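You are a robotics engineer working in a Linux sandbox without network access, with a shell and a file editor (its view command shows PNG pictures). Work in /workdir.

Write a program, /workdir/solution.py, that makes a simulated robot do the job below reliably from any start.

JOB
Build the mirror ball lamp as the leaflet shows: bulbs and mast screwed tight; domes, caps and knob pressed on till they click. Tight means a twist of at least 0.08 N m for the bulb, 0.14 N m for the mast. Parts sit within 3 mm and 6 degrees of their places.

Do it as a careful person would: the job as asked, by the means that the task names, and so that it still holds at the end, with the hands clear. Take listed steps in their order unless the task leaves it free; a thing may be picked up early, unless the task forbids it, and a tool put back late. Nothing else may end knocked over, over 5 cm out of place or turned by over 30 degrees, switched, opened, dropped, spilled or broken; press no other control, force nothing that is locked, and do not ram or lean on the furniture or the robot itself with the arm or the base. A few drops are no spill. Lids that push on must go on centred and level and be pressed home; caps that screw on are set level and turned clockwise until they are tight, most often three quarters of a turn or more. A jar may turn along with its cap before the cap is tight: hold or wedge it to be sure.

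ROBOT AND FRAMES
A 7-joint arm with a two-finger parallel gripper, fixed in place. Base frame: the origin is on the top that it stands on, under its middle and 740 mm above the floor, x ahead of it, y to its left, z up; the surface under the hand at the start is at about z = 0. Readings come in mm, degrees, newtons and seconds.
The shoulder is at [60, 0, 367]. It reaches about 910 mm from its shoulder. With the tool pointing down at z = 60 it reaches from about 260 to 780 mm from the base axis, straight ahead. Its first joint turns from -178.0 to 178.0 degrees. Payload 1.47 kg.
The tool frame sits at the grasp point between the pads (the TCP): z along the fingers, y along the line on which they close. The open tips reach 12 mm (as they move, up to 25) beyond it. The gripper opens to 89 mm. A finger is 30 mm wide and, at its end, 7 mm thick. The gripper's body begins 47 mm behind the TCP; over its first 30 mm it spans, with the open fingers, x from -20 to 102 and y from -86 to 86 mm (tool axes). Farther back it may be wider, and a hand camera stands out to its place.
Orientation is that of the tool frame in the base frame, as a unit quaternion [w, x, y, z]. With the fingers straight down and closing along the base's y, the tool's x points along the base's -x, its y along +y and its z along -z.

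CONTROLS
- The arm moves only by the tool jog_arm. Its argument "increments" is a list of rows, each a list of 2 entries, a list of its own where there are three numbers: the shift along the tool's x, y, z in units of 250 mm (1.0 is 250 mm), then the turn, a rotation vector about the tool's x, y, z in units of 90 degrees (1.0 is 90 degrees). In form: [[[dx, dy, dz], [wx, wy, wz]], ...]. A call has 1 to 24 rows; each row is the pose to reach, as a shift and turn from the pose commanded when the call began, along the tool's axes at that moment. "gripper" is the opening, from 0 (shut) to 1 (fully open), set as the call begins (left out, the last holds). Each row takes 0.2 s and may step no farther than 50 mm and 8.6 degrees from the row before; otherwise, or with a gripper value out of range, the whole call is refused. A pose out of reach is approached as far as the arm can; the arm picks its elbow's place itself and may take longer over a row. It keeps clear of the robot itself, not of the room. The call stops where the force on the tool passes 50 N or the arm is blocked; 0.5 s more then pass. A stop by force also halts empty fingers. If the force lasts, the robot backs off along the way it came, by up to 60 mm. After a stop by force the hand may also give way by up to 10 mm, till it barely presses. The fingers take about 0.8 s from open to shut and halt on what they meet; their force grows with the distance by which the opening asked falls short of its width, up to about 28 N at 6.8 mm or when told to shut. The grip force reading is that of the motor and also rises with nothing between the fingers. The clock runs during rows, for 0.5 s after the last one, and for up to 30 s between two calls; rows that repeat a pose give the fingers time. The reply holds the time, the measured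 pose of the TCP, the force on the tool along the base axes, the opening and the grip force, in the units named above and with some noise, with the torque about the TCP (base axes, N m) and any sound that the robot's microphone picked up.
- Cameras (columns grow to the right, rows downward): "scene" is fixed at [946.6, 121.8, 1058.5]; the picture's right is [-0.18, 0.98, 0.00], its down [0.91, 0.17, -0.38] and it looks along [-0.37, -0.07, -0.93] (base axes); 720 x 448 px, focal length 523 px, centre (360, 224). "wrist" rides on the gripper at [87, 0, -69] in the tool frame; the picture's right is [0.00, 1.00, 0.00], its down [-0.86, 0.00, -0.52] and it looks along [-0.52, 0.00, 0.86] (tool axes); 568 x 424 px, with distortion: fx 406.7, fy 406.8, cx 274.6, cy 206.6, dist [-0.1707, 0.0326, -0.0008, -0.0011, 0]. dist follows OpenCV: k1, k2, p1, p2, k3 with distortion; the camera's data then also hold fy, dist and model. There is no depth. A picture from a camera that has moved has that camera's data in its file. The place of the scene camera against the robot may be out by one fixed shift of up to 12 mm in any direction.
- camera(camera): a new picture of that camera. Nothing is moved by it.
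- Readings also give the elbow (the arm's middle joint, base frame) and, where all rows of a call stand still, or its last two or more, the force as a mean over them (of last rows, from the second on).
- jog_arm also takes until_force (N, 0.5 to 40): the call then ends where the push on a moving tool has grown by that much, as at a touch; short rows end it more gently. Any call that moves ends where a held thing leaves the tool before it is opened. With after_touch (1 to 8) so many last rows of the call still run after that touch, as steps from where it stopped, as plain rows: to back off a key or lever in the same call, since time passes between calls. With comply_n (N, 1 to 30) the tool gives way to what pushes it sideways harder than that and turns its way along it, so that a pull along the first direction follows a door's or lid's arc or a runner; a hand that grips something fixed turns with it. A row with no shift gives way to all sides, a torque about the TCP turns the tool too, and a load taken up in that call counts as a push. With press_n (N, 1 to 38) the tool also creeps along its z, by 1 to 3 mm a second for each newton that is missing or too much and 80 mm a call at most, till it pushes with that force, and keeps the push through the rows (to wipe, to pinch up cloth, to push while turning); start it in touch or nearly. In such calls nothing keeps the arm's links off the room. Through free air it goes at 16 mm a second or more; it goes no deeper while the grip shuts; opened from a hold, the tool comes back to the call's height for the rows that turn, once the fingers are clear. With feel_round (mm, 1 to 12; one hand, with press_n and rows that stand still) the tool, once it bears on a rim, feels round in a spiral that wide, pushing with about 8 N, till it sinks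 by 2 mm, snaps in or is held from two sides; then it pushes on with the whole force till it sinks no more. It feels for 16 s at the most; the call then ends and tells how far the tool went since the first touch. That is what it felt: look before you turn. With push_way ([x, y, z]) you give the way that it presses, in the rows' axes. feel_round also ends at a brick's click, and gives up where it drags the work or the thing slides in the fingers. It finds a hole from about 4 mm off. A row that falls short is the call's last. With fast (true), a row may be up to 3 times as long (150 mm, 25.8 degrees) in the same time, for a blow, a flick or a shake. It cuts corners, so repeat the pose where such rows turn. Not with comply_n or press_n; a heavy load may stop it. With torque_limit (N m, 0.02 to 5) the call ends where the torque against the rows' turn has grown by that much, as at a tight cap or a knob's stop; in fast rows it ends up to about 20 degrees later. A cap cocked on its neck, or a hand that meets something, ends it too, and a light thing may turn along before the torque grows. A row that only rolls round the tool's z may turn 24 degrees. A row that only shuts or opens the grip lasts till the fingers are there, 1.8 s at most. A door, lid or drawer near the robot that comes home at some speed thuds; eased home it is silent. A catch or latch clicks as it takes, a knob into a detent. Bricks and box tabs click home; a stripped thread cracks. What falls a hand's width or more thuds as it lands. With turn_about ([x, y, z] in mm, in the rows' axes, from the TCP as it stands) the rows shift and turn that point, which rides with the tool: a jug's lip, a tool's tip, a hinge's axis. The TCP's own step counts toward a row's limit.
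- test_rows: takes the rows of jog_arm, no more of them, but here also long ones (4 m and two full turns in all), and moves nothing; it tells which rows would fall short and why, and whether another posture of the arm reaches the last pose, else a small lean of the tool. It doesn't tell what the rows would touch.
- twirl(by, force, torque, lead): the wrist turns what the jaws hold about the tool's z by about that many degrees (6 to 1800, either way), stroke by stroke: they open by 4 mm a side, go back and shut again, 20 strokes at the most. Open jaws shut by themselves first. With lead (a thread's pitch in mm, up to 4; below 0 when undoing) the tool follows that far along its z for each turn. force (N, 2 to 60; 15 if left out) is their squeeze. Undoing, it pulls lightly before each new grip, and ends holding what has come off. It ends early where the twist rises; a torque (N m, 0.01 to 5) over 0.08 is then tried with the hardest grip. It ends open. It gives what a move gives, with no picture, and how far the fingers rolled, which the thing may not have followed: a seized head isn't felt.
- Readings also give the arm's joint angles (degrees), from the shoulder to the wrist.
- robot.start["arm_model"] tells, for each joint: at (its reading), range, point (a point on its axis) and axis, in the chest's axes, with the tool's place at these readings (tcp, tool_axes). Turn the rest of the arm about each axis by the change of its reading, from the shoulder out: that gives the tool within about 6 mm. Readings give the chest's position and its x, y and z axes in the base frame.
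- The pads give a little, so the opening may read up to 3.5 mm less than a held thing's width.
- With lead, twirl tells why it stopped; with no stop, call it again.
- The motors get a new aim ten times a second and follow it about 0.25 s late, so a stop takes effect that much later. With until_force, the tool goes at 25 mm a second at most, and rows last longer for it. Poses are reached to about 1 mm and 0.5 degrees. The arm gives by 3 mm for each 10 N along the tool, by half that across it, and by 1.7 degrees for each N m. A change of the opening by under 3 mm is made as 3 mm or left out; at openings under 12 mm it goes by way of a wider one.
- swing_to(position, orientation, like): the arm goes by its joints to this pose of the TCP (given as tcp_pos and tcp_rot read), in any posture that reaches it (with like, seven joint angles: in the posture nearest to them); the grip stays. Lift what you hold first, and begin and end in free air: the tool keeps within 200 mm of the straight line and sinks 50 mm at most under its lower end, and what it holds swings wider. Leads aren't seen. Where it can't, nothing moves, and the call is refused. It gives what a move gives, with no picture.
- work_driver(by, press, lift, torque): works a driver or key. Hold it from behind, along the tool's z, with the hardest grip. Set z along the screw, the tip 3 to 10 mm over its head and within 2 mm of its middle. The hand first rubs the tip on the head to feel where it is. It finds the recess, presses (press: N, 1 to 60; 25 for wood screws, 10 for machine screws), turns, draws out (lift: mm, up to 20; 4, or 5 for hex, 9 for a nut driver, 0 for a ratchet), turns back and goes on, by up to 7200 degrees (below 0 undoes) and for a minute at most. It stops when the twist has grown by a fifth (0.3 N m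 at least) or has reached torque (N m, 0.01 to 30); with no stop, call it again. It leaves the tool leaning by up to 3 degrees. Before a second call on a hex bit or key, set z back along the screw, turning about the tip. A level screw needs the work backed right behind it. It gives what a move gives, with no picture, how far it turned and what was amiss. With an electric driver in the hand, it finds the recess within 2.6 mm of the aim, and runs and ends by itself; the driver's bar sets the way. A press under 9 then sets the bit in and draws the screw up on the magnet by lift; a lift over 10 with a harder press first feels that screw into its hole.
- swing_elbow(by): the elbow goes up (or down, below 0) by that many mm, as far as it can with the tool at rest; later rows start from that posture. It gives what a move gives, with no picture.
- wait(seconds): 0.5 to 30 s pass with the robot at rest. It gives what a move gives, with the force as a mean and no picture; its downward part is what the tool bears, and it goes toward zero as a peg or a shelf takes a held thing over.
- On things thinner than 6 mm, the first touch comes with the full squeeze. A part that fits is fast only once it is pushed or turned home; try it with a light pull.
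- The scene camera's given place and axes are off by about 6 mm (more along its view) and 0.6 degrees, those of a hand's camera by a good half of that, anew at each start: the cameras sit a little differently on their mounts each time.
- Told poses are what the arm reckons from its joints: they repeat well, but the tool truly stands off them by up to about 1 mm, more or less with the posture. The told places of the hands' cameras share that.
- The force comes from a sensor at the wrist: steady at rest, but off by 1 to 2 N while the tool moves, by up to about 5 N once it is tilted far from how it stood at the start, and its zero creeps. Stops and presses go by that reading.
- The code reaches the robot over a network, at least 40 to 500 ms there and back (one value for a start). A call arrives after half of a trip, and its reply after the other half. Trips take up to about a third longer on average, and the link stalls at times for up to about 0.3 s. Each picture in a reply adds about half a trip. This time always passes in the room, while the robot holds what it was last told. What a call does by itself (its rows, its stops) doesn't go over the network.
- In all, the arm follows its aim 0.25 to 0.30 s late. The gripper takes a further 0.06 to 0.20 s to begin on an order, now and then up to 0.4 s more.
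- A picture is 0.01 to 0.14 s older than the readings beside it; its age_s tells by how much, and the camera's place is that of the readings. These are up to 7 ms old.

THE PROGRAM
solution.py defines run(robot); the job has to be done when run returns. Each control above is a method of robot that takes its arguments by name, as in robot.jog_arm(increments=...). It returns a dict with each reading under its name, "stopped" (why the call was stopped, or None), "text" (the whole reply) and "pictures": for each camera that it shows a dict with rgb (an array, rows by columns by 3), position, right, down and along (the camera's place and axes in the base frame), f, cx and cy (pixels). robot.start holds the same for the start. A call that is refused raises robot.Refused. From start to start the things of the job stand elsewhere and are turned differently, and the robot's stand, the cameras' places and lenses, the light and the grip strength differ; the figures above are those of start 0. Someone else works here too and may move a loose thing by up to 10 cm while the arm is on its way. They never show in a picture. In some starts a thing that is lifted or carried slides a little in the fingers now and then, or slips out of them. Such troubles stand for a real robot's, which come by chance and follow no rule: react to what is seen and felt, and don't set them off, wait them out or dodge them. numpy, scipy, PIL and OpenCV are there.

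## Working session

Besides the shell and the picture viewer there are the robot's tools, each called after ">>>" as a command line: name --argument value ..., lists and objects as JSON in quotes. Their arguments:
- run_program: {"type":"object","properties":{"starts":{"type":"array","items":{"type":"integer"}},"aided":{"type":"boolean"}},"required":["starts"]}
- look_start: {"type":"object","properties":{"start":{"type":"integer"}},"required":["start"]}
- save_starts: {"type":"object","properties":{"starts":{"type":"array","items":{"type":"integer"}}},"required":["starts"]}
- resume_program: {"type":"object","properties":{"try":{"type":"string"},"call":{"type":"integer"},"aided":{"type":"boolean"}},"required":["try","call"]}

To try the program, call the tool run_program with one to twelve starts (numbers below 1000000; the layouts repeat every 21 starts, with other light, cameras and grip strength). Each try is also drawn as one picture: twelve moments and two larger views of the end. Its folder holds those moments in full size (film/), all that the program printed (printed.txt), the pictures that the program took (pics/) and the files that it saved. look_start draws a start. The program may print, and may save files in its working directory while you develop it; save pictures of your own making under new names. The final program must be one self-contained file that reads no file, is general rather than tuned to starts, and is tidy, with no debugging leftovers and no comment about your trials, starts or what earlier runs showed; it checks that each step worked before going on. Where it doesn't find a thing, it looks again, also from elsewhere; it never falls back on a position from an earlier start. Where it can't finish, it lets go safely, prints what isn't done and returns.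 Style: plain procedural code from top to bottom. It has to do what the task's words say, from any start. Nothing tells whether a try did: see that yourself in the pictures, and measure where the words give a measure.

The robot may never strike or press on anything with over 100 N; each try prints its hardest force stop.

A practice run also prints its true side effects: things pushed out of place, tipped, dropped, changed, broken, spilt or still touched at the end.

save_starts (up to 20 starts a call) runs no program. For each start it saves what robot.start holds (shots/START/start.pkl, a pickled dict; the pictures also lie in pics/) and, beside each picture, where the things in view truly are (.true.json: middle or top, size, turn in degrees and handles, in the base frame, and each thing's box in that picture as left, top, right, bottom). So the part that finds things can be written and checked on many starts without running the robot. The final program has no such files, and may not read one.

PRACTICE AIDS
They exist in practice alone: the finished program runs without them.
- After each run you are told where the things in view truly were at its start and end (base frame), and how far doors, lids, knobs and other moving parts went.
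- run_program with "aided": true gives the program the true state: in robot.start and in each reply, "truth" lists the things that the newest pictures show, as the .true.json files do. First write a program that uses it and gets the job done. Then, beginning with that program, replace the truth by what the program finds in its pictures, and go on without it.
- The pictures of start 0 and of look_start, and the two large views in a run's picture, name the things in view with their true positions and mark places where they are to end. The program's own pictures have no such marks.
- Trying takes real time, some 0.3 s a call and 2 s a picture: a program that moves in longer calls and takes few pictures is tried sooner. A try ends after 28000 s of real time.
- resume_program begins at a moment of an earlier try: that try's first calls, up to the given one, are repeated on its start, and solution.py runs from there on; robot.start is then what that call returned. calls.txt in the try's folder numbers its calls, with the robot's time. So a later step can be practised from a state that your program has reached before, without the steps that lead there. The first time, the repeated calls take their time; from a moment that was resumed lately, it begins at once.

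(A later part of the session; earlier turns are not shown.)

```bash
cd /workdir; cat src/e_finding.py src/f_motion.py
```

```text
# ---------------------------------------------------------------- finding things in pictures

CELL = 4.0
STAND = dict(kind="stand", pose=np.eye(4))
ON_TABLE = np.array([8, 8, 0.7, 0.2, 0.2, 8])  # How far a fit may stray: freely along the table, hardly off it.


def marks_of(kind):
    """What a big thing shows from above: (colour, height, spots in its frame, weight)."""
    if kind == "lamp":
        return [(colour, PLATE_TOP, circle((*spot, 0), radius, count)[0], weight / 4) for colour, spot in SOCKETS.items()
                for radius, count, weight in ((28, 12, 1), (38, 6, -1))]
    if kind == "rack":
        corners = np.array([(-1, -1, 0), (1, -1, 0), (1, 1, 0), (-1, 1, 0)])
        rims = [("wood", RACK_TOP, polygon(corners * [RACK_HALF[0] + more, RACK_HALF[1] + more, 0], 18)[0]
                 + [RACK_MIDDLE, 0, 0], weight) for more, weight in ((-6, 1), (6, -1))]
        holes = np.c_[RACK_HOLES, np.zeros(4)]
        return rims + [("hole", RACK_TOP, holes, 0.6), ("hole", RACK_TOP, holes + [29, 0, 0], -0.6)]
    marks = []
    for share in (0.05, 0.3, 0.55, 0.8):
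        across = np.array([-1, -0.96, -0.5, 0, 0.5, 0.96, 1]) * (LEAFLET_HALF_WIDTH - 8)
        beside = np.array([-1, 1]) * (LEAFLET_HALF_WIDTH + 10)
        marks += [("paper", share * LEAFLET_TOP, np.c_[xs, 0 * xs + share * LEAFLET_BACK, 0 * xs], weight)
                  for xs, weight in ((across, 0.25), (beside, -0.12))]
    before = np.c_[across, 0 * across - 10, 0 * across]
    return marks + [("paper", 0, before, -0.4), ("table", 0, before, 0.2)]


def overhead(views, colour, points):
    """How much of this colour the pictures show at these points, on average."""
    total, count = np.zeros(points.shape[:-1], np.float32), np.zeros(points.shape[:-1], np.float32)
    for view in views:
        pixels = project(view, points)
        seen = shown(view, pixels)
        total += seen * sample(view["colours"][colour], pixels)
        count += seen
    return total / np.maximum(count, 1)


def likely_places(views, kind):
    """A few poses on the table at which the marks of a big thing match best, and how well they do."""
    low, high = state["table"][:, :2].min(axis=0) - 60, state["table"][:, :2].max(axis=0) + 60
    xs, ys = np.meshgrid(np.arange(low[0], high[0], CELL), np.arange(low[1], high[1], CELL), indexing="ij")
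    marks, border, middle = marks_of(kind), 70, np.multiply(bounds_of(kind)[0], [1, 1, 0])
    layers = {(colour, height): np.pad(overhead(views, colour, np.dstack([xs, ys, 0 * xs + height])), border)
              for colour, height in {mark[:2] for mark in marks}}
    scores, yaws = np.full(xs.shape, -np.inf), np.zeros(xs.shape)
    for yaw in range(0, 360, 3):
        score = np.zeros(xs.shape, np.float32)
        for colour, height, spots, weight in marks:
            for i, j in np.rint((spots - middle) @ turn(UP, yaw).T / CELL).astype(int)[:, :2] + border:
                score += layers[colour, height][i:i + xs.shape[0], j:j + xs.shape[1]] * (weight / len(spots))
        yaws[score > scores] = yaw
        scores = np.maximum(scores, score)
    scores[~over_table(np.dstack([xs, ys]))] = -np.inf
    places = []
    for _ in range(5):
        best = scores.argmax()
        places.append((pose([xs.flat[best], ys.flat[best], 0], turn(UP, yaws.flat[best])) @ pose(-middle), scores.max()))
        scores[np.hypot(xs - xs.flat[best], ys - ys.flat[best]) < 45] = -np.inf
    return places


def fit_big(views, kind, frame):
    """Fits the lamp, the rack or the leaflet to the pictures, and tells how much of its edges they then show."""
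    pivot = pose(apply(frame, bounds_of(kind)[0]) * [1, 1, 0])
    frame = fit_pose(views, kind, frame, ON_TABLE, pivot, 7)
    edges, colours, shares = np.array([likeness(view, kind, frame) for view in views]).T
    edges *= 0.4 + 0.6 * ramp(colours, 0.2, 0.7)
    return frame, (edges @ shares + (edges * shares).max()) / (shares.sum() + 1.3)


def locate_big(views, kind):
    """The pose of the lamp, the rack or the leaflet, and how well its colours and edges bear that out."""
    places = likely_places(views, kind)
    DBG['places'] = places  # DBG
    if kind == "rack":
        places += [(frame @ pose([2 * RACK_MIDDLE, 0, 0], turn(UP, 180)), marks) for frame, marks in places]
    elif kind == "leaflet":  # Its print holds many edges that a fit may settle on.
        places = [(frame @ pose([x, y, 0]), marks)
                  for frame, marks in places[:3] for x in (-16, -5, 5, 16) for y in (-5, 0, 5, 10)]
    else:
        places = places[:1]
    fits = [(*fit_big(views, kind, frame), marks) for frame, marks in places]
    DBG['fits'] = fits  # DBG
    frame, edges, marks = max(fits, key=lambda fit: fit[1] * fit[2])
    dbg('big', kind, frame[:2, 3], edges, marks) if DBG['out'] else None  # DBG
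    return fit_big(views, kind, frame)[0], edges * marks


def ground_points(view, pixels, height):
    """Where the rays of these pixels meet the level plane at this height."""
    rays = cv2.undistortPoints(np.asarray(pixels, float).reshape(-1, 1, 2), view["lens"], np.array(view["dist"], float))
    rays = np.c_[rays[:, 0], np.ones(len(rays))] @ view["pose"][:3, :3].T
    return view["pose"][:3, 3] + rays * (height - view["pose"][2, 3]) / np.minimum(rays[:, 2:], -0.05)


def over_table(points, margin=0.0):
    """Whether these points are above the table, or at most that far beyond its edge."""
    edges = ConvexHull(state["table"][:, :2]).equations
    return (points[..., :2] @ edges[:, :2].T + edges[:, 2]).max(axis=-1) < margin


def over_plate(points):
    """Whether these points are above the plate of the lamp's base."""
    return (np.abs(apply(inverse(state["lamp"]["pose"]), points)[..., :2]) < PLATE_HALF).all(axis=-1)


def scan(view, kind, rise, floor, hidden, wanted):
    """Rough poses at which the picture seems to show the part resting at this rise and height, best first.

    wanted(points) tells which places count.
    """
    height = floor + middle_of(kind, resting_pose(kind, (0, 0), rise, 0))[2]
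    size = pixel_size(view, ground_points(view, view["lens"][:2, 2], height)[0])
    colour = colour_map(view, kind).astype(np.float32)
    hollow = max(PARTS[kind].get("bore", (0,))[0], 2) / size
    gate = cv2.morphologyEx(((colour > 0.5) & ~hidden).astype(np.uint8), cv2.MORPH_OPEN, np.ones((3, 3)))
    gate = (cv2.dilate(gate, np.ones((2 * int(hollow) + 1,) * 2)) > 0) & ~hidden
    stride = max(2, round(min(radius_of(kind) / 6, 3) / size))
    pixels = np.argwhere(gate[::stride, ::stride])[:, ::-1] * stride
    if not len(pixels):
        return []
    spots = ground_points(view, pixels, height)
    pixels, spots = pixels[wanted(spots)], spots[wanted(spots)]
    layers = [*np.moveaxis(cv2.GaussianBlur(view["grain"], (0, 0), 0.6 * stride), 2, 0), cv2.blur(colour, (3, 3)), 1]
    border = 250
    across, slanting, colour, visible = (np.pad(layer * ~hidden, border).astype(np.float32).ravel() for layer in layers)
    place = np.array([1, hidden.shape[1] + 2 * border])  # From a pixel to its place in these flat layers.
    yaws = [0] if abs(rise) == 90 else np.linspace(0, 360, int(max(length_of(kind), 44) * 0.55), endpoint=False)
    frames = [shifted(resting_pose(kind, (0, 0), rise, yaw), UP * floor) for yaw in yaws]
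    scores, best_yaws = np.full(len(pixels), -np.inf), np.zeros(len(pixels))
    tiles = pixels // 96 @ [1, 100]
    for tile in np.unique(tiles):
        inside = np.flatnonzero(tiles == tile)
        spot, starts = spots[inside].mean(axis=0), (pixels[inside, None] + border) @ place
        middle = project(view, spot)
        for yaw, frame in zip(yaws, frames):
            spacing = (length_of(kind) + 2 * radius_of(kind)) / 22
            points, tangents, inner = edges_of(kind, shifted(frame, spot * [1, 1, 0]), view, spacing)
            edges, normals = edge_pixels(view, points, tangents)
            edges, inner = (starts + np.rint(part - middle).astype(int).clip(-border, border) @ place
                            for part in (edges, project(view, inner[::2])))
            along = across[edges] @ doubled(normals)[:, 0] + slanting[edges] @ doubled(normals)[:, 1]
            score = (1.5 * along / (visible[edges].sum(axis=1) + 0.2 * len(points))
                     + 0.6 * colour[inner].sum(axis=1) / (visible[inner].sum(axis=1) + 0.1 * len(points)))
            better = score > scores[inside]
            scores[inside[better]], best_yaws[inside[better]] = score[better], yaw
    found = []
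    while len(scores) and scores.max() > 0.6 and len(found) < 3 + PARTS[kind]["count"]:
        best = scores.argmax()
        found.append((scores[best], shifted(resting_pose(kind, spots[best], rise, best_yaws[best]), UP * floor)))
        scores[np.linalg.norm(spots - spots[best], axis=1) < max(radius_of(kind), length_of(kind) / 3)] = 0
    return found


def share_in_view(view, hidden, kind, frame):
    return shown(view, project(view, edges_of(kind, frame, view, 1.5)[0]), hidden).mean()


def on_its_side(kind, frame):
    """Whether the part lies so that it looks nearly the same end for end."""
    return abs(frame[2, 2]) < 0.03 and kind != "bulb"


def ball_axis(views, masks, frame):
    """The axis of the ball, which may rest at any slope.

    The joints between its mirrors run round the axis and along it; at the end with the stem no table shows.
    """
    middle, radius = apply(frame, UP * BALL_MIDDLE), radius_of("ball")
    heights, yaws = np.linspace(1, -1, 1400), 137.508 * np.arange(1400)
    ways = np.array([heading(yaw) * np.sqrt(1 - height ** 2) + UP * height for yaw, height in zip(yaws, heights)])
    axes, scores = ways[heights > 0], 0
    for view, hidden in zip(views, masks):
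        facing = ways[(ways @ unit(view["pose"][:3, 3] - middle) > 0.5) & shown(view, project(view, middle + radius * ways), hidden)]
        spots = np.tile(facing, (len(axes), 1))
        round_it = np.cross(np.repeat(axes, len(facing), axis=0), spots)
        for tangents in (round_it, np.cross(round_it, spots)):
            pixels, normals = edge_pixels(view, middle + radius * spots, tangents)
            agree = ramp((sample(view["grain"], pixels) * doubled(normals)).sum(axis=1), 0.4, 1)
            scores += agree.reshape(len(axes), len(facing)).sum(axis=1)
    DBG['ball'] = (np.sort(scores)[[-1, 350]], axes[scores.argmax()])  # DBG
    ends = np.outer([1, -1], unit((scores > 0.97 * scores.max()) @ (axes * np.sign(axes @ axes[scores.argmax()])[:, None])))
    stems = 0.1 * ends @ frame[:3, 2] - 9 * (ends[:, 2] < -0.7)
    for view, hidden in zip(views, masks):
        pixels = project(view, middle + ends * (length_of("ball") - BALL_MIDDLE - 3))
        free = shown(view, pixels, hidden | cover(view, np.array([[*middle, radius]])))
        stems += free * (1 - 2 * sample(view["colours"]["table"], pixels))
    DBG['stems'] = stems  # DBG
    return UP if ends[stems.argmax(), 2] > 0.97 else ends[stems.argmax()]


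def fit_resting(views, masks, kind, frame, either_way=True):
    """Fits a part that rests on the table, or less evenly on the lamp, and tells how well the pictures then show it."""
    if kind == "ball":
        frame = pose(apply(frame, UP * BALL_MIDDLE), axes_from(ball_axis(views, masks, frame))) @ pose(-UP * BALL_MIDDLE)
    middle, upright = middle_of(kind, frame), abs(frame[2, 2]) > 0.95
    pivot = pose(middle, np.eye(3) if upright else axes_from(UP, frame[:3, 2]))
    spread = [6, 6, 0.2, 0.3, 0.3, 0.01] if upright else [6, 6, 0.2, 0.01, 3 if kind == "bulb" else 0.3, 10]
    if over_plate(middle):
        spread = np.maximum(spread, [0, 0, 3, 6 * upright, 6, 0])
    else:
        resting = resting_pose(kind, middle, 90 - angle_between(frame[:3, 2], UP), 0)
        frame = shifted(frame, UP * (resting - frame)[2, 3])
    size = min(pixel_size(view, pivot[:3, 3]) for view in views)
    ways = [frame]
    if either_way and on_its_side(kind, frame):
        ways += [frame @ pose([0, 0, length_of(kind) * share], turn([1, 0, 0], 180)) for share in (0.92, 1, 1.08)]
    ways = [fit_pose(views, kind, way, spread, pivot, np.clip(4 / size, 3, 9), masks) for way in ways]
    return max([(way, match(views, masks, kind, way)) for way in ways], key=lambda fit: fit[1])


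def match(views, masks, kind, frame):
    """One number for how well the pictures show the part there; the best two pictures count."""
    marks = np.array([likeness(view, kind, frame, mask) for view, mask in zip(views, masks)])
    scores = np.sort(marks[:, 0] * (0.4 + 0.6 * ramp(marks[:, 1], 0.2, 0.8)) * ramp(marks[:, 2], 0.2, 0.8))[::-1]
    return scores[0] if (marks[:, 2] > 0.7).sum() < 2 else 0.7 * scores[0] + 0.3 * scores[1]


def detect(views, kind, known, wanted, fallen, floor):
    """The poses at which the pictures show parts of this kind apart from the known things, with their match."""
    hiding = [thing for thing in known + [STAND] if not floor or thing is not state["lamp"]]
    masks = [view["hidden"] | silhouettes(view, hiding, 2) for view in views]
    rough = [guess for view, mask in zip(views, masks) for rise in resting_rises(kind, fallen)
             for guess in scan(view, kind, rise, floor, mask, wanted)]
    fitted, tried = [], []
    for _, frame in sorted(rough, key=lambda guess: -guess[0]):
        if len(tried) < 3 + 3 * PARTS[kind]["count"] and not any(
                np.linalg.norm(middle_of(kind, frame) - middle_of(kind, other)) < 6
                and angle_between(frame[:3, 2], other[:3, 2]) < 20 for other in tried):
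            tried.append(frame)
            seeing = sorted(zip(views, masks), key=lambda pair: -share_in_view(*pair, kind, frame))[:3]
            seeing = [pair for pair in seeing if share_in_view(*pair, kind, frame) > 0.3]
            fitted += [fit_resting(*zip(*seeing), kind, frame)] if seeing else []
    found = []
    for frame, score in sorted(fitted, key=lambda fit: -fit[1]):
        core = place_balls(frame[None], part_balls(kind) * [1, 1, 1, 0.5])
        if clearance(core, known + [dict(kind=kind, pose=other) for other, _ in found], table=False)[0] > 0:
            found.append((frame, score))
    return found


# ---------------------------------------------------------------- moving

FULL_OPENING = 89.0
JOINT_WEIGHTS = np.array([1, 1, 0.7, 0.8, 0.5, 0.5, 0.25])  # How much each joint's turn moves the hand.


def lose(thing):
    """Notes that the thing is no longer where it was, and where to look for it first."""
    thing.update(near=apply(thing["pose"], bounds_of(thing["kind"])[0]), pose=None, seat=None, racked=False)


def note(reply):
    """Keeps the readings of a reply. They also tell when a held part is gone."""
    w, x, y, z = reply["tcp_rot"]
    state.update(tool=pose(reply["tcp_pos"], Rotation.from_quat([x, y, z, w]).as_matrix()),
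                 joints=np.array(reply["joint angles"], float), width=min(reply["width"], FULL_OPENING),
                 force=np.array(reply["ft_force"], float), torque=np.array(reply["ft_torque"], float))
    dbg_reply(reply)  # DBG
    thing = state["held"]
    if thing:
        thing["pose"] = state["tool"] @ state["in_hand"]
        if state["width"] < 1.2 or "left the tool" in str(reply["stopped"]):
            state["held"] = None
            lose(thing)
            raise Trouble(f"the {thing['kind']} slipped out of the fingers")
    return reply


def rows_to(target, step):
    """Rows for jog_arm that lead straight to this pose."""
    move = inverse(state["tool"]) @ target
    shift, twist = move[:3, 3], turn_vector(move[:3, :3])
    count = int(max(np.linalg.norm(shift) / step, np.linalg.norm(twist) / 8)) + 1
    return [[(share * shift / 250).tolist(), (share * twist / 90).tolist()] for share in np.arange(1, count + 1) / count]


def jog(robot, target, step=30.0, hold=0, **options):
    """A straight move of the tool. hold: so many more rows stand still at the end."""
    state["swung"] = False
    for _ in range(8):
        rows = rows_to(target, step)
        reply = note(robot.jog_arm(increments=(rows + rows[-1:] * hold)[:24], **options))
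        if len(rows) <= 24 or reply["stopped"]:
            break
    return reply


def move(robot, target, step=30.0, **options):
    """A straight move that is not meant to meet anything."""
    stopped = jog(robot, target, step, **options)["stopped"]
    if stopped:
        raise Trouble(f"a move was stopped: {stopped}")


def set_opening(robot, width):
    return note(robot.jog_arm(increments=[[[0, 0, 0], [0, 0, 0]]], gripper=float(np.clip(width / FULL_OPENING, 0, 1))))


def settle(robot, target, within=0.3):
    """Moves warily to the pose, and again as long as the tool reads off it sideways."""
    for _ in range(4):
        move(robot, target, step=5, until_force=8)
        if np.linalg.norm((state["tool"] - target)[:2, 3]) < within:
            break


def rest(robot):
    """The force and the torque that the sensor reads while the tool stands still."""
    note(robot.wait(seconds=0.5))
    return state["force"], state["torque"]


def ease(robot, unloaded, push=0.0):
    """Gives way to the forces on the tool till it only pushes down by so much (below 0: pulls up)."""
    for _ in range(6):
        excess = state["force"] - unloaded - UP * push
        if np.abs(excess).max() < 1.8:
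            break
        jog(robot, shifted(state["tool"], np.clip(excess * [0.13, 0.13, 0.3], -5, 5)), hold=1)


def swing(robot, joints, halvings=3):
    """Goes by the joints to this posture. A way that the robot refuses is halved.

    Only out of a posture that no swing has led to, a short piece is gone straight instead.
    """
    target = tool_poses(joints[None])[0]
    x, y, z, w = Rotation.from_matrix(target[:3, :3]).as_quat().tolist()
    try:
        reply = robot.swing_to(position=target[:3, 3].tolist(), orientation=[w, x, y, z], like=joints.tolist())
        if reply["stopped"]:  # A sudden stop leaves the arm swaying.
            dbg_reply(reply)  # DBG
            reply = dict(robot.wait(seconds=1.5), stopped=reply["stopped"])
        state["swung"] = True
        note(reply)
    except robot.Refused as refusal:
        dbg('swing refused', halvings, state["joints"], joints, refusal)  # DBG
        if halvings:
            swing(robot, (state["joints"] + joints) / 2, halvings - 1)
            return swing(robot, joints, halvings - 1)
        if state["swung"]:
            raise Trouble(f"the arm can't swing there: {refusal}") from refusal
        reply = jog(robot, target)
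    if reply["stopped"]:
        raise Trouble(f"the arm was stopped on its way: {reply['stopped']}")


def leg_cost(start, end, gaps, caution):
    """The cost of going by the joints from one posture to another; infinite where that passes too near something.

    The room that is asked for grows from what the two ends have, by caution mm for each degree of the way.
    """
    sweep = np.abs(end - start) @ JOINT_WEIGHTS
    shares = np.linspace(0, 1, int(sweep / 3) + 4)
    first, last = np.minimum(gaps, 8 + 17 * caution) - 3
    needed = np.minimum(45, np.minimum(first + caution * sweep * shares, last + caution * sweep * (1 - shares)))
    return sweep + 40 if (posture_clearance(start + shares[:, None] * (end - start)) >= needed).all() else np.inf


def route(start, end, caution):
    """Postures that lead clear of everything to the end posture, over higher ones where need be. None without a way."""
    ends = np.array([start, end])
    if np.isfinite(leg_cost(start, end, posture_clearance(ends), caution)):
        return [end]
    tools = tool_poses(ends)
    lifted = [shifted(tools, UP * height - tools[:, :3, 2] * back)
              for height, back in ((50, 0), (120, 0), (220, 0), (340, 0), (0, 70), (70, 70))]
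    nodes, reached = solve_joints(np.vstack(lifted), np.tile(ends, (len(lifted), 1)), settle=0)
    hubs = [(q[0], -5, 0, 110, 0, 75, q[6]) for q in ends] + [(q[0], -10, 0, 85, 0, 70, q[6]) for q in ends]
    raised = [q - (0, shoulder, 0, elbow, 0, 0, 0) for q in ends
              for shoulder, elbow in ((15, 0), (35, 0), (0, 25), (20, 25), (40, 45))]
    nodes = np.vstack([nodes[reached], hubs, np.clip(raised, *state["joint_range"].T + [[5], [-5]])])
    nodes = np.vstack([ends, nodes[posture_clearance(nodes) > 20]])
    gaps = posture_clearance(nodes)
    costs = 40.0 + np.abs(nodes[:, None] - nodes) @ JOINT_WEIGHTS
    checked = set()
    while True:
        distances, before = dijkstra(costs, indices=0, return_predecessors=True)
        if not np.isfinite(distances[1]):
            return None
        way = [1]
        while way[0]:
            way.insert(0, before[way[0]])
        legs = [leg for leg in zip(way, way[1:]) if leg not in checked]
        if not legs:
            return list(nodes[way[1:]])
        for i, j in legs:
            checked.add((i, j))
            costs[i, j] = leg_cost(nodes[i], nodes[j], gaps[[i, j]], caution)


def follow(robot, joints):
    """Goes by the joints to this posture, in pieces so short that the tool stays near a straight line."""
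    start = state["joints"]
    tools = tool_poses(start + np.linspace(0, 1, 9)[:, None] * (joints - start))[:, :3, 3]
    bulge = np.linalg.norm(tools - np.linspace(tools[0], tools[-1], 9), axis=1).max()
    sink = min(tools[0, 2], tools[-1, 2]) - tools[:, 2].min()
    pieces = int(np.sqrt(max(bulge / 130, sink / 30))) + 1
    for share in np.arange(1, pieces + 1) / pieces:
        swing(robot, start + share * (joints - start))


def travel(robot, joints):
    """Takes the arm through free air to this posture."""
    way = route(state["joints"], joints, 1.0) or route(state["joints"], joints, 0.25)
    try:
        if not way:
            raise Trouble("there is no free way for the arm")
        for goal in way:
            follow(robot, goal)
        if np.abs(state["tool"] - tool_poses(joints[None])[0])[:3, 3].max() > 15:
            raise Trouble("the arm did not get there")
    except Trouble:
        state["shunned"].append(joints)
        raise
```

```bash
cd /workdir; cat src/g_looking.py; cat src/z_dbg.py
```

```text
# ---------------------------------------------------------------- looking

SEARCH_ORDER = ["blue dome", "green dome", "yellow dome", "red dome", "ball", "fuse cap", "collar", "top cap", "mast",
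                "bulb", "reflector", "knob", "fuse"]
CONVINCING = {"lamp": 0.15, "rack": 0.6, "leaflet": 0.31}  # The least support at which a big thing counts as found.


def take_view(robot):
    """A picture of the hand's camera, with the hand and what it holds masked."""
    picture = robot.camera(camera="wrist")["pictures"]["wrist"]
    dbg_picture(picture)  # DBG
    return make_view(picture, "wrist", place_balls(state["tool"][None], loaded_hand())[0])


def sight_line():
    """The frame in the tool's axes whose z is the camera's line of sight, or the freest one past a held part."""
    if not state["held"]:
        return state["camera_mount"]
    probe = dict(state["empty_view"], pose=state["camera_mount"])
    room = cv2.distanceTransform(np.pad(~cover(probe, loaded_hand()), 1).astype(np.uint8), cv2.DIST_L2, 3)
    row, column = np.unravel_index(room.argmax(), room.shape)
    return state["camera_mount"] @ pose([0, 0, 0], swing_onto(UP, np.linalg.solve(probe["lens"], [column, row, 1])))


def viewpoints(points, distance, leans, yaw_step=30):
    """Tool poses from which the hand's camera looks at the points, and the lean of each."""
    cameras, slants = [], []
    for point in points:
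        for lean in leans:
            for way in range(0, 360, 60) if lean else [0]:
                along = turn(heading(way), lean) @ -UP
                for yaw in range(0, 360, yaw_step):
                    cameras.append(pose(point - along * distance, axes_from(along, heading(yaw))))
                    slants.append(lean)
    return np.array(cameras) @ inverse(sight_line()), np.array(slants)


def free_postures(tools, gap=25):
    """Joint angles for these tool poses, and their cost: infinite if out of reach or too near something."""
    joints, reached = postures(tools)
    costs = np.full(len(tools), np.inf)
    usable = np.flatnonzero(reached)
    usable = usable[posture_clearance(joints[usable]) > gap]
    costs[usable] = posture_cost(joints[usable]) + np.abs(joints[usable] - state["joints"]).max(axis=1) / 120
    return joints, costs


def arrive(robot, joints):
    """Tries to take the arm to a posture for which there are others, and tells whether it got there."""
    held = state["held"]
    try:
        travel(robot, joints)
    except Trouble as trouble:
        if held and not state["held"]:
            raise
        print(trouble)
        return False
    return True


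def table_cells(views):
    """Spots on the table, 20 mm apart: all that lie within the outline of what the pictures show of it."""
    xs, ys = np.meshgrid(np.arange(-500, 1000, 20.0), np.arange(-1000, 1000, 20.0))
    cells = np.column_stack([xs.ravel(), ys.ravel(), 0 * xs.ravel()])
    brown = np.zeros(len(cells), bool)
    for view in views:
        pixels = project(view, cells)
        brown |= shown(view, pixels) & (sample(view["colours"]["table"], pixels) > 0.7)
    brown = cv2.morphologyEx(brown.reshape(xs.shape).astype(np.uint8), cv2.MORPH_OPEN, np.ones((2, 2)), anchor=(0, 0))
    labels = cv2.connectedComponents(cv2.dilate(brown, np.ones((5, 5))))[1] * brown
    largest = labels == 1 + np.bincount(labels.ravel())[1:].argmax()
    outline = cv2.convexHull(cv2.findNonZero(largest.astype(np.uint8)))
    return cells[cv2.fillConvexPoly(np.zeros_like(brown), outline, 1).ravel() > 0]


def survey(robot, cells, distance=445):
    """Takes pictures from high up until the table within reach has been seen. Yields each as it comes."""
    reach = np.hypot(cells[:, 0], cells[:, 1])
    unseen = cells[(reach < 930) & (stand_clearance(np.c_[cells + UP * 80, 0 * reach][:, None]) > 0)]
    tools, slants = viewpoints(unseen[::17], distance, (0, 16), 60)
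    joints, costs = free_postures(tools)
    usable = np.isfinite(costs)
    tools, joints, slants = tools[usable], joints[usable], slants[usable]
    probe = dict(state["empty_view"])
    sights = []
    for tool in tools:
        probe["pose"] = tool @ state["camera_mount"]
        sights.append(shown(probe, project(probe, unseen)))
    sights, wanted = np.array(sights), np.ones(len(unseen), bool)
    while True:
        gains = (sights & wanted).sum(axis=1)
        moves = np.abs(joints - state["joints"]).max(axis=1)
        best = (gains * (1 - slants / 200) / (1 + 0.1 * posture_cost(joints) + moves / 600)).argmax()
        if gains[best] < 8:
            return
        if arrive(robot, joints[best]):
            wanted &= ~sights[best]
            yield take_view(robot)
        sights[best] = False


def look_at(robot, point, distance, leans=(0, 20), unlike=()):
    """A picture of this point from an easy posture; if it can be, from another side than the given pictures."""
    for farther in (1, 1.25, 1.6):
        tools, slants = viewpoints([point], distance * farther, leans)
        joints, costs = free_postures(tools)
        costs += slants / 40
        for view in unlike:
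            turns = np.linalg.norm(turn_vector(view["tool"][:3, :3].T @ tools[:, :3, :3]), axis=1)
            costs += 6 * np.exp(-(turns / 60) ** 2)
        if np.isfinite(costs.min()) and arrive(robot, joints[costs.argmin()]):
            return take_view(robot)
    raise Trouble("no place to look from")


def set_lamp(frame):
    """Notes where the lamp stands, and with it the parts that are on it."""
    state["lamp"]["pose"] = frame
    for thing in state["things"]:
        if thing["seat"] is not None:
            thing["pose"] = frame @ thing["seat"]


def seated(kind, spot):
    """The part of this kind that is on the lamp at this spot, if any."""
    return next((thing for thing in state["things"] if thing["kind"] == kind and thing["seat"] is not None
                 and np.allclose(thing["seat"][:2, 3], spot)), None)


def place_fuse():
    """A fuse that is still in the rack stands in its hole."""
    for thing in state["things"]:
        if thing["racked"]:
            thing["pose"] = shifted(state["rack"]["pose"], UP * 5)


def assign(views, kinds, wanted, fallen, floor=0.0):
    """Gives the parts of these kinds whose place is not known the places at which the pictures show such parts."""
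    for kind in sorted(kinds, key=SEARCH_ORDER.index):
        lost = [thing for thing in state["things"] if thing["kind"] == kind and thing["pose"] is None]
        if lost:
            found = detect(views, kind, obstacles(), wanted, fallen, floor)
            dbg('assign', kind, [round(float(s), 2) for _, s in found[:len(lost) + 1]])  # DBG
            for thing, (frame, score) in zip(sorted(lost, key=lambda thing: thing["near"] is None), found):
                if score > (0.5 if PARTS[kind]["colour"] == "grey" else 0.33) - 0.04 * thing["doubts"]:
                    thing.update(pose=frame, match=min(score, 0.75), ends_known=not on_its_side(kind, frame))


def find_big(robot, views, kind, more=()):
    """The pose of the lamp, the rack or the leaflet. Surveys the table again while the pictures leave it in doubt."""
    for distance in (500, 470, 445):
        frame, support = locate_big([*views, *more], kind)
        if support > CONVINCING[kind]:
            return frame
        views += survey(robot, state["table"], distance)
    return locate_big([*views, *more], kind)[0]


def explore(robot):
    """Finds the lamp, the rack, the leaflet and the parts, and calibrates the hand's camera on the way."""
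    jog(robot, shifted(state["tool"], UP * max(0, 380 - state["tool"][2, 3])))
    scene = make_view(robot.start["pictures"]["scene"], "scene", np.zeros((0, 4)))
    views = list(survey(robot, table_cells([scene])))
    picture = robot.camera(camera="scene")["pictures"]["scene"]
    robot_balls = np.vstack([place_balls(state["tool"][None], loaded_hand())[0], arm_balls(state["joints"][None])[0]])
    scene = make_view(picture, "scene", robot_balls)
    state["table"] = table_cells(views + [scene])
    lamp = find_big(robot, views, "lamp")
    set_lamp(calibrate(views, lamp))
    state["leaflet"]["pose"] = find_big(robot, views, "leaflet", [scene])
    close = []
    for leans in ((0,), (0, 25), (25,), (25,)):
        close.append(look_at(robot, apply(state["lamp"]["pose"], UP * PLATE_TOP), 280, leans, close))
    views += close
    set_lamp(calibrate(views, state["lamp"]["pose"]))
    frame, support = locate_big(views, "leaflet")
    if support > CONVINCING["leaflet"]:
        state["leaflet"]["pose"] = frame
    state["rack"]["pose"] = find_big(robot, views, "rack")
    place_fuse()
    assign(views, SEARCH_ORDER[:-1], lambda spots: over_table(spots, 25), False)


def find_part(robot, thing):
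    """Looks for a part whose place is not known: round where it was, then on the lamp, then all over the table."""
    views, kinds = [], [thing["kind"]]
    if thing["near"] is not None:
        near = thing["near"] * [1, 1, 0]
        for leans in ((0, 20), (20,)):
            views.append(look_at(robot, near, 400, leans, views))
        assign(views, kinds, lambda spots: np.linalg.norm(spots - near, axis=1) < 260, True)
    if thing["pose"] is None:
        close = find_lamp(robot)
        for _ in range(2):
            close.append(look_at(robot, apply(state["lamp"]["pose"], UP * PLATE_TOP), 300, (20,), close))
        assign(close, kinds, over_plate, True, PLATE_TOP)
        views += close
    if thing["pose"] is None:
        views += survey(robot, state["table"], 445 - 30 * thing["doubts"])
        assign(views, kinds, lambda spots: over_table(spots, 25), True)
    if thing["pose"] is None:
        thing.update(near=None, doubts=min(thing["doubts"] + 1, 3))
        raise Trouble(f"the {thing['kind']} is not to be seen")


def refit_lamp(view, guess=None):
    """Fits the lamp anew to this picture. Tells whether it is seen about where it was; None if too little shows."""
    before = state["lamp"]["pose"]
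    set_lamp(before if guess is None else guess)
    hidden = view["hidden"] | silhouettes(view, [thing for thing in obstacles() if thing["kind"] in PARTS])
    fitted, fits = state["lamp"]["pose"], []
    for reach in (3, 10, 10):
        fitted = fit_pose([view], "lamp", fitted, [3, 3, 1, 0.15, 0.15, 1], pose(apply(fitted, UP * PLATE_TOP)), reach, [hidden])
        fits.append((*likeness(view, "lamp", fitted, hidden)[::2], fitted))
        if fits[-1][0] > 0.8:
            break
    edges, share, fitted = max(fits, key=lambda fit: fit[0])
    dbg('lamp', (fitted - before)[:3, 3], 'edges', edges, 'share', share, len(fits))  # DBG
    seen = None if share < 0.04 else bool(edges > 0.6)
    set_lamp(fitted if seen else before)
    return seen


def find_lamp(robot):
    """Looks at the lamp, and for it if it is gone, till a fresh picture bears its place out. Gives the pictures."""
    views, guess = [], state["lamp"]["pose"]
    for _ in range(5):
        views.append(look_at(robot, apply(guess, UP * PLATE_TOP), 380, (0, 20), views))
        if refit_lamp(views[-1], guess):
            return views
        guess = locate_big(views, "lamp")[0]
    raise Trouble("the lamp is not to be seen")


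def find_rack(robot):
    """Looks for the rack, first round where it was."""
    views, middle = [], apply(state["rack"]["pose"], bounds_of("rack")[0])
    for distance in (450, 360):
        views.append(look_at(robot, middle, distance, (0, 20), views))
    state["rack"]["pose"] = find_big(robot, views, "rack")
    place_fuse()


def begin(robot):
    start = robot.start
    learn_arm(start["arm_model"], np.array(start["chest position"]))
    state.update(held=None, shunned=[], swung=False)
    note(start)
    kinds = ["lamp", "rack", "leaflet"] + [kind for kind, part in PARTS.items() for _ in range(part["count"])]
    things = [dict(kind=kind, pose=None, near=None, seat=None, match=0.7, doubts=0, ends_known=True,
                   racked=kind == "fuse")
              for kind in kinds]
    state.update(things=things, lamp=things[0], rack=things[1], leaflet=things[2],
                 cast={camera: colour_cast([picture]) for camera, picture in start["pictures"].items()},
                 told_mount=inverse(state["tool"]) @ told_camera(start["pictures"]["wrist"]))
    state["camera_mount"] = state["told_mount"]
    view = make_view(start["pictures"]["wrist"], "wrist", place_balls(state["tool"][None], loaded_hand())[0])
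    view["hidden"] = cv2.dilate(np.pad(view["hidden"][1:-1, 1:-1], 1, constant_values=1).astype(np.uint8), np.ones((61, 61))) > 0
    state["empty_view"] = {name: view[name] for name in ("lens", "dist", "hidden")}


import pickle, time, os, base64
DBG = dict(log=[], t0=time.time(), clock=0, verbose=False, n=0, tag='', out=None)
def dbg(*a):
    line = f"{DBG['n']}|{DBG['clock']:.0f} " + ' '.join(str(np.round(x, 2 if np.abs(x).max() < 1.001 else 1).tolist() if isinstance(x, (np.ndarray, float, np.floating)) else x) for x in a).replace(', ', ',')
    if DBG['out'] is None: print(line, flush=True)
    else: DBG['out'].write(line + '\n'); DBG['out'].flush()
def dbg_reply(reply):
    DBG['clock'] = reply['clock']
    extra = {k: (v.split(';')[0].replace('the force on the tool changed by as much as was asked', 'touch').replace('stopped in ', '') if k == 'stopped' else v) for k, v in reply.items() if k not in ('text', 'clock', 'tcp_pos', 'tcp_rot', 'ft_force', 'ft_torque', 'width', 'grasp_force', 'joint angles', 'elbow', "joints allow a turn about the tool's z of", 'chest position', 'chest axes', 'truth', 'pictures', 'arm_model', 'mean force', 'stops so far') and v is not None and not k.startswith('stopped in')}
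    if extra or DBG['verbose']:
        dbg('   .', 'z', reply['tcp_pos'][2], 'F', reply['ft_force'], 'T', reply['ft_torque'], 'w', reply['width'], extra or '')
def dbg_picture(picture):
    if DBG['out'] is None: return
    e = dict(pic={k: v for k, v in picture.items() if k != 'rgb'}, png=cv2.imencode('.png', picture['rgb'])[1], tool=state['tool'], width=state['width'], joints=state['joints'], tag=DBG['tag'], n=DBG['n'], state=dbg_state(), truth=DBG.get('truth'))
    with open('views.pkl', 'ab') as f: pickle.dump(e, f)
def dbg_state():
    return dict(state)
def dbg_checkpoint(name):
    if DBG['out'] is None: return
    dbg('checkpoint', name)
    pickle.dump((DBG['n'], dbg_state()), open(f"ckpt_{DBG['n']}.pkl", 'wb'))
class Counting:
    def __init__(self, robot):
        self.robot, self.start, self.Refused = robot, robot.start, robot.Refused
        DBG['out'] = open('dbg.txt', 'w')
    def __getattr__(self, name):
        def call(**k):
            DBG['n'] += 1
            r = getattr(self.robot, name)(**k)
            if 'truth' in r: DBG['truth'] = r['truth']
            DBG['text'] = r.get('text')
            return r
        return call
def dbg_restore(robot):
    if 'CKPT' not in globals(): return False
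    DBG['n'], saved = pickle.loads(base64.b64decode(CKPT))
    state.update(saved)
    if 'empty_view' not in state:
        state['empty_view'] = dict(lens=np.array([[406.7, 0, 274.6], [0, 406.8, 206.6], [0, 0, 1]]), dist=[-0.17, 0.03, 0, 0, 0], hidden=np.pad(np.zeros((250, 508), bool), ((30, 144), (30, 30)), constant_values=1))
    for t in state['things']: t.setdefault('match', 0.7); t.setdefault('ends_known', not ('dome' in t['kind'] and t['pose'] is not None and abs(t['pose'][2, 2]) < .03))
    state.setdefault('swung', False)
    if 'STOP' in globals(): del STEPS[STOP:]
    return True
def dbg_truth(spot, within=30):
    to_lamp = inverse(state['lamp']['pose'])
    dbg('truth', [(t['name'], np.round(apply(to_lamp, t['centre']), 1).tolist(), t['tilt'], t['foot_top_z']) for t in DBG.get('truth', []) if np.hypot(*apply(to_lamp, t['centre'])[:2] - spot) < within and t['name'] not in ('lamp base', 'reflector')])
def foot():
    return apply(inverse(state['lamp']['pose']), (state['tool'] @ state['in_hand'])[:3, 3])
def thing_of(kind, i=0):
    return [t for t in state['things'] if t['kind'] == kind and t['seat'] is None][i]
def plan_text(plan):
    if 'thing' not in plan: return 'NONE'
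    g = plan['grip']; tool = plan['thing']['pose'] @ plan['grasp']
    slant = np.degrees(np.arctan2(-g[0, 2], -g[2, 2]))
    return 'c%.1f/sl%.0f/tilt%.0f/o%.0f' % (plan['cost'], slant, angle_between(tool[:3, 2], -UP), plan['opening'] - plan['width'])
def dbg_error(kind, frame):
    name = {'knob': 'speed knob', 'top cap': 'tip cap', 'ball': 'mirror ball'}.get(kind, kind)
    extra = length_of(kind) / 2
    c = [(np.array(t['centre']) - apply(frame, UP * extra), t['tilt']) for t in DBG.get('truth', []) if t['name'] == name]
    if not c: return '-'
    d, tilt = min(c, key=lambda a: np.linalg.norm(a[0]))
    return f"{np.round(d, 1).tolist()} tilt {tilt}/{angle_between(frame[:3, 2], UP):.0f}"
```

```bash
cd /workdir; cat src/h_planning.py
```

```text
# ---------------------------------------------------------------- choosing grasps and ways to set down

BACK = 80.0  # How far the empty hand stands off a part when it looks at it.
LIFT = UP * 60  # How a part is lifted off the table.
PAD_HALF_WIDTH, PAD_LENGTH = 15.0, 36.0

# A plan to take a part holds its cost, the thing, the tool's pose in the part's frame before the fingers shut (grasp)
# and after (grip), the width between the fingers then, their opening before, the joint angles behind the part,
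# and the shift that lifts it.
NO_PLAN = dict(cost=np.inf)


def spun(frames, step=15):
    """These poses, each turned about its own z in steps."""
    turns = np.array([pose([0, 0, 0], turn(UP, angle)) for angle in range(0, 360, step)])
    return (np.reshape(frames, (-1, 1, 4, 4)) @ turns).reshape(-1, 4, 4)


def grips_of(kind, grip):
    """Ways to hold a part between these heights: tool poses in the part's frame, their slants and their costs.

    The slant is the angle between the fingers and the part's axis; below 0 the camera is on the side of its foot.
    """
    (low, high), width = grip, grip_width(kind, grip)
    slants, sides, depths = (grid.ravel() for grid in np.meshgrid(
        np.arange(-180, 180, 10), (-10, -7, 0, 7, 10), (1.2, 2.5, 4, 7, 11, 16, 22)))
    axes = Rotation.from_euler("Y", slants[:, None] + 180, degrees=True).as_matrix()
    middles = np.column_stack([sides, 0 * sides, tip_depth(width) - depths])
    grips = np.tile(np.eye(4), (len(axes), 1, 1))
    grips[:, :3, :3], grips[:, :3, 3] = axes, UP * (low + high) / 2 - np.einsum("nab,nb->na", axes, middles)
    line = middles[:, None] + axes[:, None, 2] * np.linspace(-0.5, 0.5, 21)[:, None] * (high - low)
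    behind = tip_depth(width) - line[..., 2]
    touching = ((np.abs(line[..., 0]) < PAD_HALF_WIDTH - 2) & (behind > 1) & (behind < PAD_LENGTH)).mean(axis=1)
    costs = 4 * (1 - touching) ** 2 + (sides / 8) ** 2 + 3 / depths + depths / 60
    hand = hand_balls(width + 6)
    hand[:, 3] += 7 * (hand[:, 2] < -60)
    usable = clearance(place_balls(grips, hand), [dict(kind=kind, pose=np.eye(4))], table=False) > 2
    usable &= (touching > 0.45) & ((sides == 0) | (np.abs(np.sin(np.radians(slants))) > 0.3))
    return grips[usable], slants[usable], costs[usable]


def rate(tools, shut, opening, things, lift):
    """Rates tool poses at which the fingers shut or open. The hand must be free there, along the lift and behind.

    Gives the joint angles at the pose, at the end of the lift and behind it, and the costs.
    """
    joints, costs = np.zeros((len(tools), 3, 7)), np.full(len(tools), np.inf)
    narrow, wide = hand_balls(shut), hand_balls(opening)
    balls = place_balls(tools, np.vstack([narrow, wide]))
    live = np.flatnonzero((balls[..., 2] - balls[..., 3]).min(axis=1) > 1.3)
    gaps = np.minimum(clearance(balls[live], things, table=False), stand_clearance(balls[live]) - 8)
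    live, gaps = live[gaps > 0.8], gaps[gaps > 0.8]
    if not len(live):
        return joints, costs
    tools = tools[live]
    at, free = postures(tools)
    joints[live, 0], strain = at, posture_cost(at)
    for i, (way, hand) in enumerate([(lift, narrow), (-BACK * tools[:, :3, 2], wide)]):
        joints[live, i + 1], reached = solve_joints(shifted(tools, way), at, rounds=12, settle=0)
        free &= reached
        strain = np.maximum(strain, posture_cost(joints[live, i + 1]))
        for share in (0.2, 0.5, 1):
            passing = place_balls(shifted(tools, way * share)[free], hand)
            gaps[free] = np.minimum(gaps[free], np.minimum(clearance(passing, things), stand_clearance(passing) - 8))
    body = place_balls(tools[free], wide[wide[:, 3] > 10])
    arm = arm_clearance(joints[live[free]].reshape(-1, 7), things).reshape(-1, 3).min(axis=1)
    roomy = np.minimum(clearance(body, things), arm - 12)
    total = strain[free] + 6 / (np.abs(gaps[free]) + 1) + 12 / (np.abs(roomy) + 2)
    costs[live[free]] = np.where((roomy > 2) & (gaps[free] > 0.8), total, np.inf)
    return joints, costs


def tilt_cost(tools):
    """Small where the fingers point down, close along the table, and the camera looks down."""
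    tilt = angle_between(tools[:, :3, 2], -UP)
    sight = angle_between(tools[:, :3, :3] @ state["camera_mount"][:3, 2], -UP)
    costs = (tilt / 45) ** 2 + (np.maximum(sight - 50, 0) / 25) ** 2 + (tools[:, 2, 1] / 0.2) ** 2
    return np.where((tilt < 95) & (np.abs(tools[:, 2, 1]) < 0.6), costs, np.inf)


def rate_places(thing, grip, width, places, lift):
    """Rates these poses of a part that is held in this grip."""
    joints, costs = rate(places @ grip, width, width + 11, obstacles([thing]), lift)
    return joints, costs + tilt_cost(places @ grip)


def way_out(thing):
    """How a part is taken off its place: straight up, or along the table if the robot's stand overhangs it."""
    body = place_balls(thing["pose"][None], part_balls(thing["kind"]))
    if stand_clearance(body + np.outer([0.3, 0.6, 1], [*LIFT, 0])[:, None]).min() > 10:
        return LIFT
    ways = np.array([[*heading(yaw) * 70 + UP * 4, 0] for yaw in range(0, 360, 15)])[:, None]
    room = np.min([clearance(body + ways * share, obstacles([thing]), table=False) for share in (0.5, 1)], axis=0)
    return ways[np.minimum(stand_clearance(body + ways + [0, 0, 40, 0]), 3 * room).argmax(), 0, :3]


def rate_grasps(thing, grips, width):
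    """For each grip the best way to take the part so, as a plan."""
    grasps = (spun(np.eye(4)) @ grips[:, None]).reshape(-1, 4, 4)
    tools = thing["pose"] @ grasps
    tilts = tilt_cost(tools)
    usable = np.flatnonzero(tilts < tilts.min() + 10)
    plans, lift = [NO_PLAN] * len(grips), way_out(thing)
    for spare, extra in ((18, 0), (7, 1.5)):
        opening = min(max(width + spare, 16), FULL_OPENING)
        joints, costs = rate(tools[usable], width, opening, obstacles([thing]), lift)
        costs += tilts[usable] + extra + np.abs(joints[:, 2] - state["joints"]).max(axis=1) / 400
        for i, cost, behind in zip(usable, costs, joints[:, 2]):
            if cost < plans[i // 24]["cost"]:
                plans[i // 24] = dict(cost=cost, thing=thing, grasp=grasps[i], grip=grips[i // 24], width=width,
                                      opening=opening, behind=behind, lift=lift)
    return plans


def plan_grasp(thing, places, lift, grip=None):
    """The best way to take a part that also serves to bring it to one of the places."""
    kind, width = thing["kind"], grip_width(thing["kind"], grip)
    grips, slants, costs = grips_of(kind, grip or PARTS[kind]["grip"])
    if kind == "bulb":  # The camera tells best from aslant above a bulb how it sits between the fingers.
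        costs += 4 * (slants < 55)
    fingers = np.vstack([hand_balls(width), hand_balls(width + 11)])
    fingers = fingers[fingers[:, 2] > -15]
    least_place = np.full(len(grips), np.inf)
    for place in places[::5]:
        free = clearance(place_balls(place @ grips, fingers), obstacles([thing])) > 1.5
        least_place[free] = np.minimum(least_place, tilt_cost(place @ grips))[free]
    least_take = np.min([tilt_cost(frame @ grips) for frame in spun(thing["pose"])], axis=0)
    bounds = costs + least_place + least_take
    order = np.argsort(bounds)[:np.isfinite(bounds).sum()]
    best, tried = NO_PLAN, []
    for batch in np.array_split(order, len(order) // 20 + 1):
        if not len(batch) or bounds[batch[0]] + 1.5 > best["cost"]:
            break
        for i, plan in zip(batch, rate_grasps(thing, grips[batch], width)):
            if costs[i] + plan["cost"] + least_place[i] + 0.7 < best["cost"] and tried.count(slants[i]) < 3:
                tried.append(slants[i])
                cost = costs[i] + plan["cost"] + rate_places(thing, grips[i], width, places, lift)[1].min()
                if cost < best["cost"]:
                    best = dict(plan, cost=cost, places=places)
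    return best


def end_grips(kind):
    """Ways to hold a short part by its two ends, and their costs. A wide mouth gives the fingers a poor hold."""
    length, mouth = length_of(kind), PARTS[kind].get("mouth", 0)
    sides, depths, yaws = (grid.ravel() for grid in np.meshgrid((-8, -4, 0, 4, 8), (3, 5, 8, 14), (0, 180)))
    across = pose([0, 0, length / 2], [[0, 0, -1], [-1, 0, 0], [0, 1, 0]])
    grips = [across @ pose([side, 0, depth - tip_depth(length)], turn(UP, yaw))
             for side, depth, yaw in zip(sides, depths, yaws)]
    return np.array(grips), 2 + (sides / 8) ** 2 + (3 + mouth) / depths + depths / 60 + 4 * (mouth > PAD_HALF_WIDTH)


def toppled_ball(thing):
    return thing["kind"] == "ball" and thing["pose"][2, 2] < 0.5


def grip_zones(thing):
    """The heights between which a part may be taken in order to move it. A ball that has toppled is taken round its belly."""
    part = PARTS[thing["kind"]]
    return [part["grip"]] * (not toppled_ball(thing)) + part.get("pinches", [])


def plan_pinch(thing):
    """A grasp that only gets a part out of a tight spot.

    It may be askew or graze the part: the fingers then straighten the part and push it into their middle.
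    """
    kind, others, lift = thing["kind"], obstacles([thing]), way_out(thing)
    families = [(*grips_of(kind, grip)[::2], grip_width(kind, grip), (0, -10, 10, -20, 20, -30, 30))
                for grip in grip_zones(thing)]
    if length_of(kind) < FULL_OPENING - 10:
        families.append((*end_grips(kind), length_of(kind), (0, -8, 8)))
    level = axes_from(UP, thing["pose"][:3, 2] + [1e-3, 0, 0])
    pivot = inverse(thing["pose"]) @ pose(grip_point(kind, thing["pose"]), level)
    best = NO_PLAN
    for grips, grip_costs, width, yaws in families:
        for yaw, aside in itertools.product(yaws, (0, -2.5, 2.5, -5, 5)):
            skew = pivot @ pose([0, aside, 0], turn(UP, yaw)) @ inverse(pivot)
            body = place_balls((thing["pose"] @ skew)[None], part_balls(kind))
            if (yaw or aside) and clearance(body, others, table=False)[0] < 0:
                continue
            grasps = (spun(skew, 10) @ grips[:, None]).reshape(-1, 4, 4)
            tools = thing["pose"] @ grasps
            costs = np.repeat(grip_costs, 36) + tilt_cost(tools) + abs(yaw) / 10 + abs(aside) / 5
            for spare in (14, 9, 5):
                opening = min(max(width + spare, 16), FULL_OPENING)
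                tips = hand_balls(opening)
                tips = tips[(tips[:, 3] < 4) | (tips[:, 3] == 7)]
                usable = np.flatnonzero(costs < min(best["cost"] - 2 - 12 / spare, costs.min() + 7))
                usable = usable[clearance(place_balls(tools[usable], tips), others) > 0.8]
                graze = np.maximum(1 - clearance(place_balls(tools[usable], tips), [thing]), 0)
                totals = costs[usable] + 12 / spare + np.where(graze < 3.5, 2 * graze, np.inf)
                order = np.argsort(totals)[:np.isfinite(totals).sum()]
                order = np.r_[order[:80], order[80::len(order) // 80 + 1]]
                joints, strains = rate(tools[usable[order]], width, opening, others, lift)
                for i, cost, behind in zip(usable[order], totals[order] + strains, joints[:, 2]):
                    if cost < best["cost"]:
                        best = dict(cost=cost, thing=thing, grasp=grasps[i], grip=grips[i // 36], width=width,
                                    opening=opening, behind=behind, lift=lift)
                        DBG['pinch'] = (yaw, aside, spare, width, float(graze[usable == i][0]))  # DBG
    return best


def places_on_lamp(kind, spot):
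    """The poses at which the hand may let a part go on the lamp, and the lift above them at which it has to arrive."""
    meets, low, _ = PARTS[kind]["way"]
    return spun(state["lamp"]["pose"] @ pose([*spot, low])), UP * (meets - low + 30)


def free_spots(thing):
    """A few spots on the table that have much room round them and are easy to reach."""
    cells = state["table"][over_table(state["table"], -90)]
    probes = np.vstack([[0, 0, 15], circle((0, 0, 15), 55, 8)[0], circle((0, 0, 150), 110, 8)[0]])
    balls = np.pad(cells[:, None] + probes, ((0, 0), (0, 0), (0, 1)))
    room = np.minimum(clearance(balls, obstacles([thing]), table=False), stand_clearance(balls))
    scores = (np.minimum(room, 60) - ((np.hypot(cells[:, 0], cells[:, 1]) - 470) / 30) ** 2
              - np.linalg.norm(cells - state["lamp"]["pose"][:3, 3], axis=1) / 60)
    spots = []
    for _ in range(2):
        spots.append(cells[scores.argmax()])
        scores[np.linalg.norm(cells - spots[-1], axis=1) < 100] = -np.inf
    return spots


def places_on_table(thing, rise):
    """Poses at which a part may be set down on the table with its axis at this rise.

    A part that lies is turned so that a hand that leans toward its top can take it again.
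    """
    kind, spots = thing["kind"], free_spots(thing)
    if rise == 90:
        return spun([resting_pose(kind, spot, rise, 0) for spot in spots])
    ways = list(itertools.product(spots, range(0, 360, 30)))
    hands = [pose(spot + UP * 50, axes_from(-UP - 0.7 * heading(yaw), heading(yaw))) for spot, yaw in ways]
    costs = rate(np.array(hands), 50, 70, obstacles([thing]), LIFT)[1]
    return spun([resting_pose(kind, spot, rise, yaw) for (spot, yaw), cost in zip(ways, costs) if cost <= np.median(costs)], 180)
```

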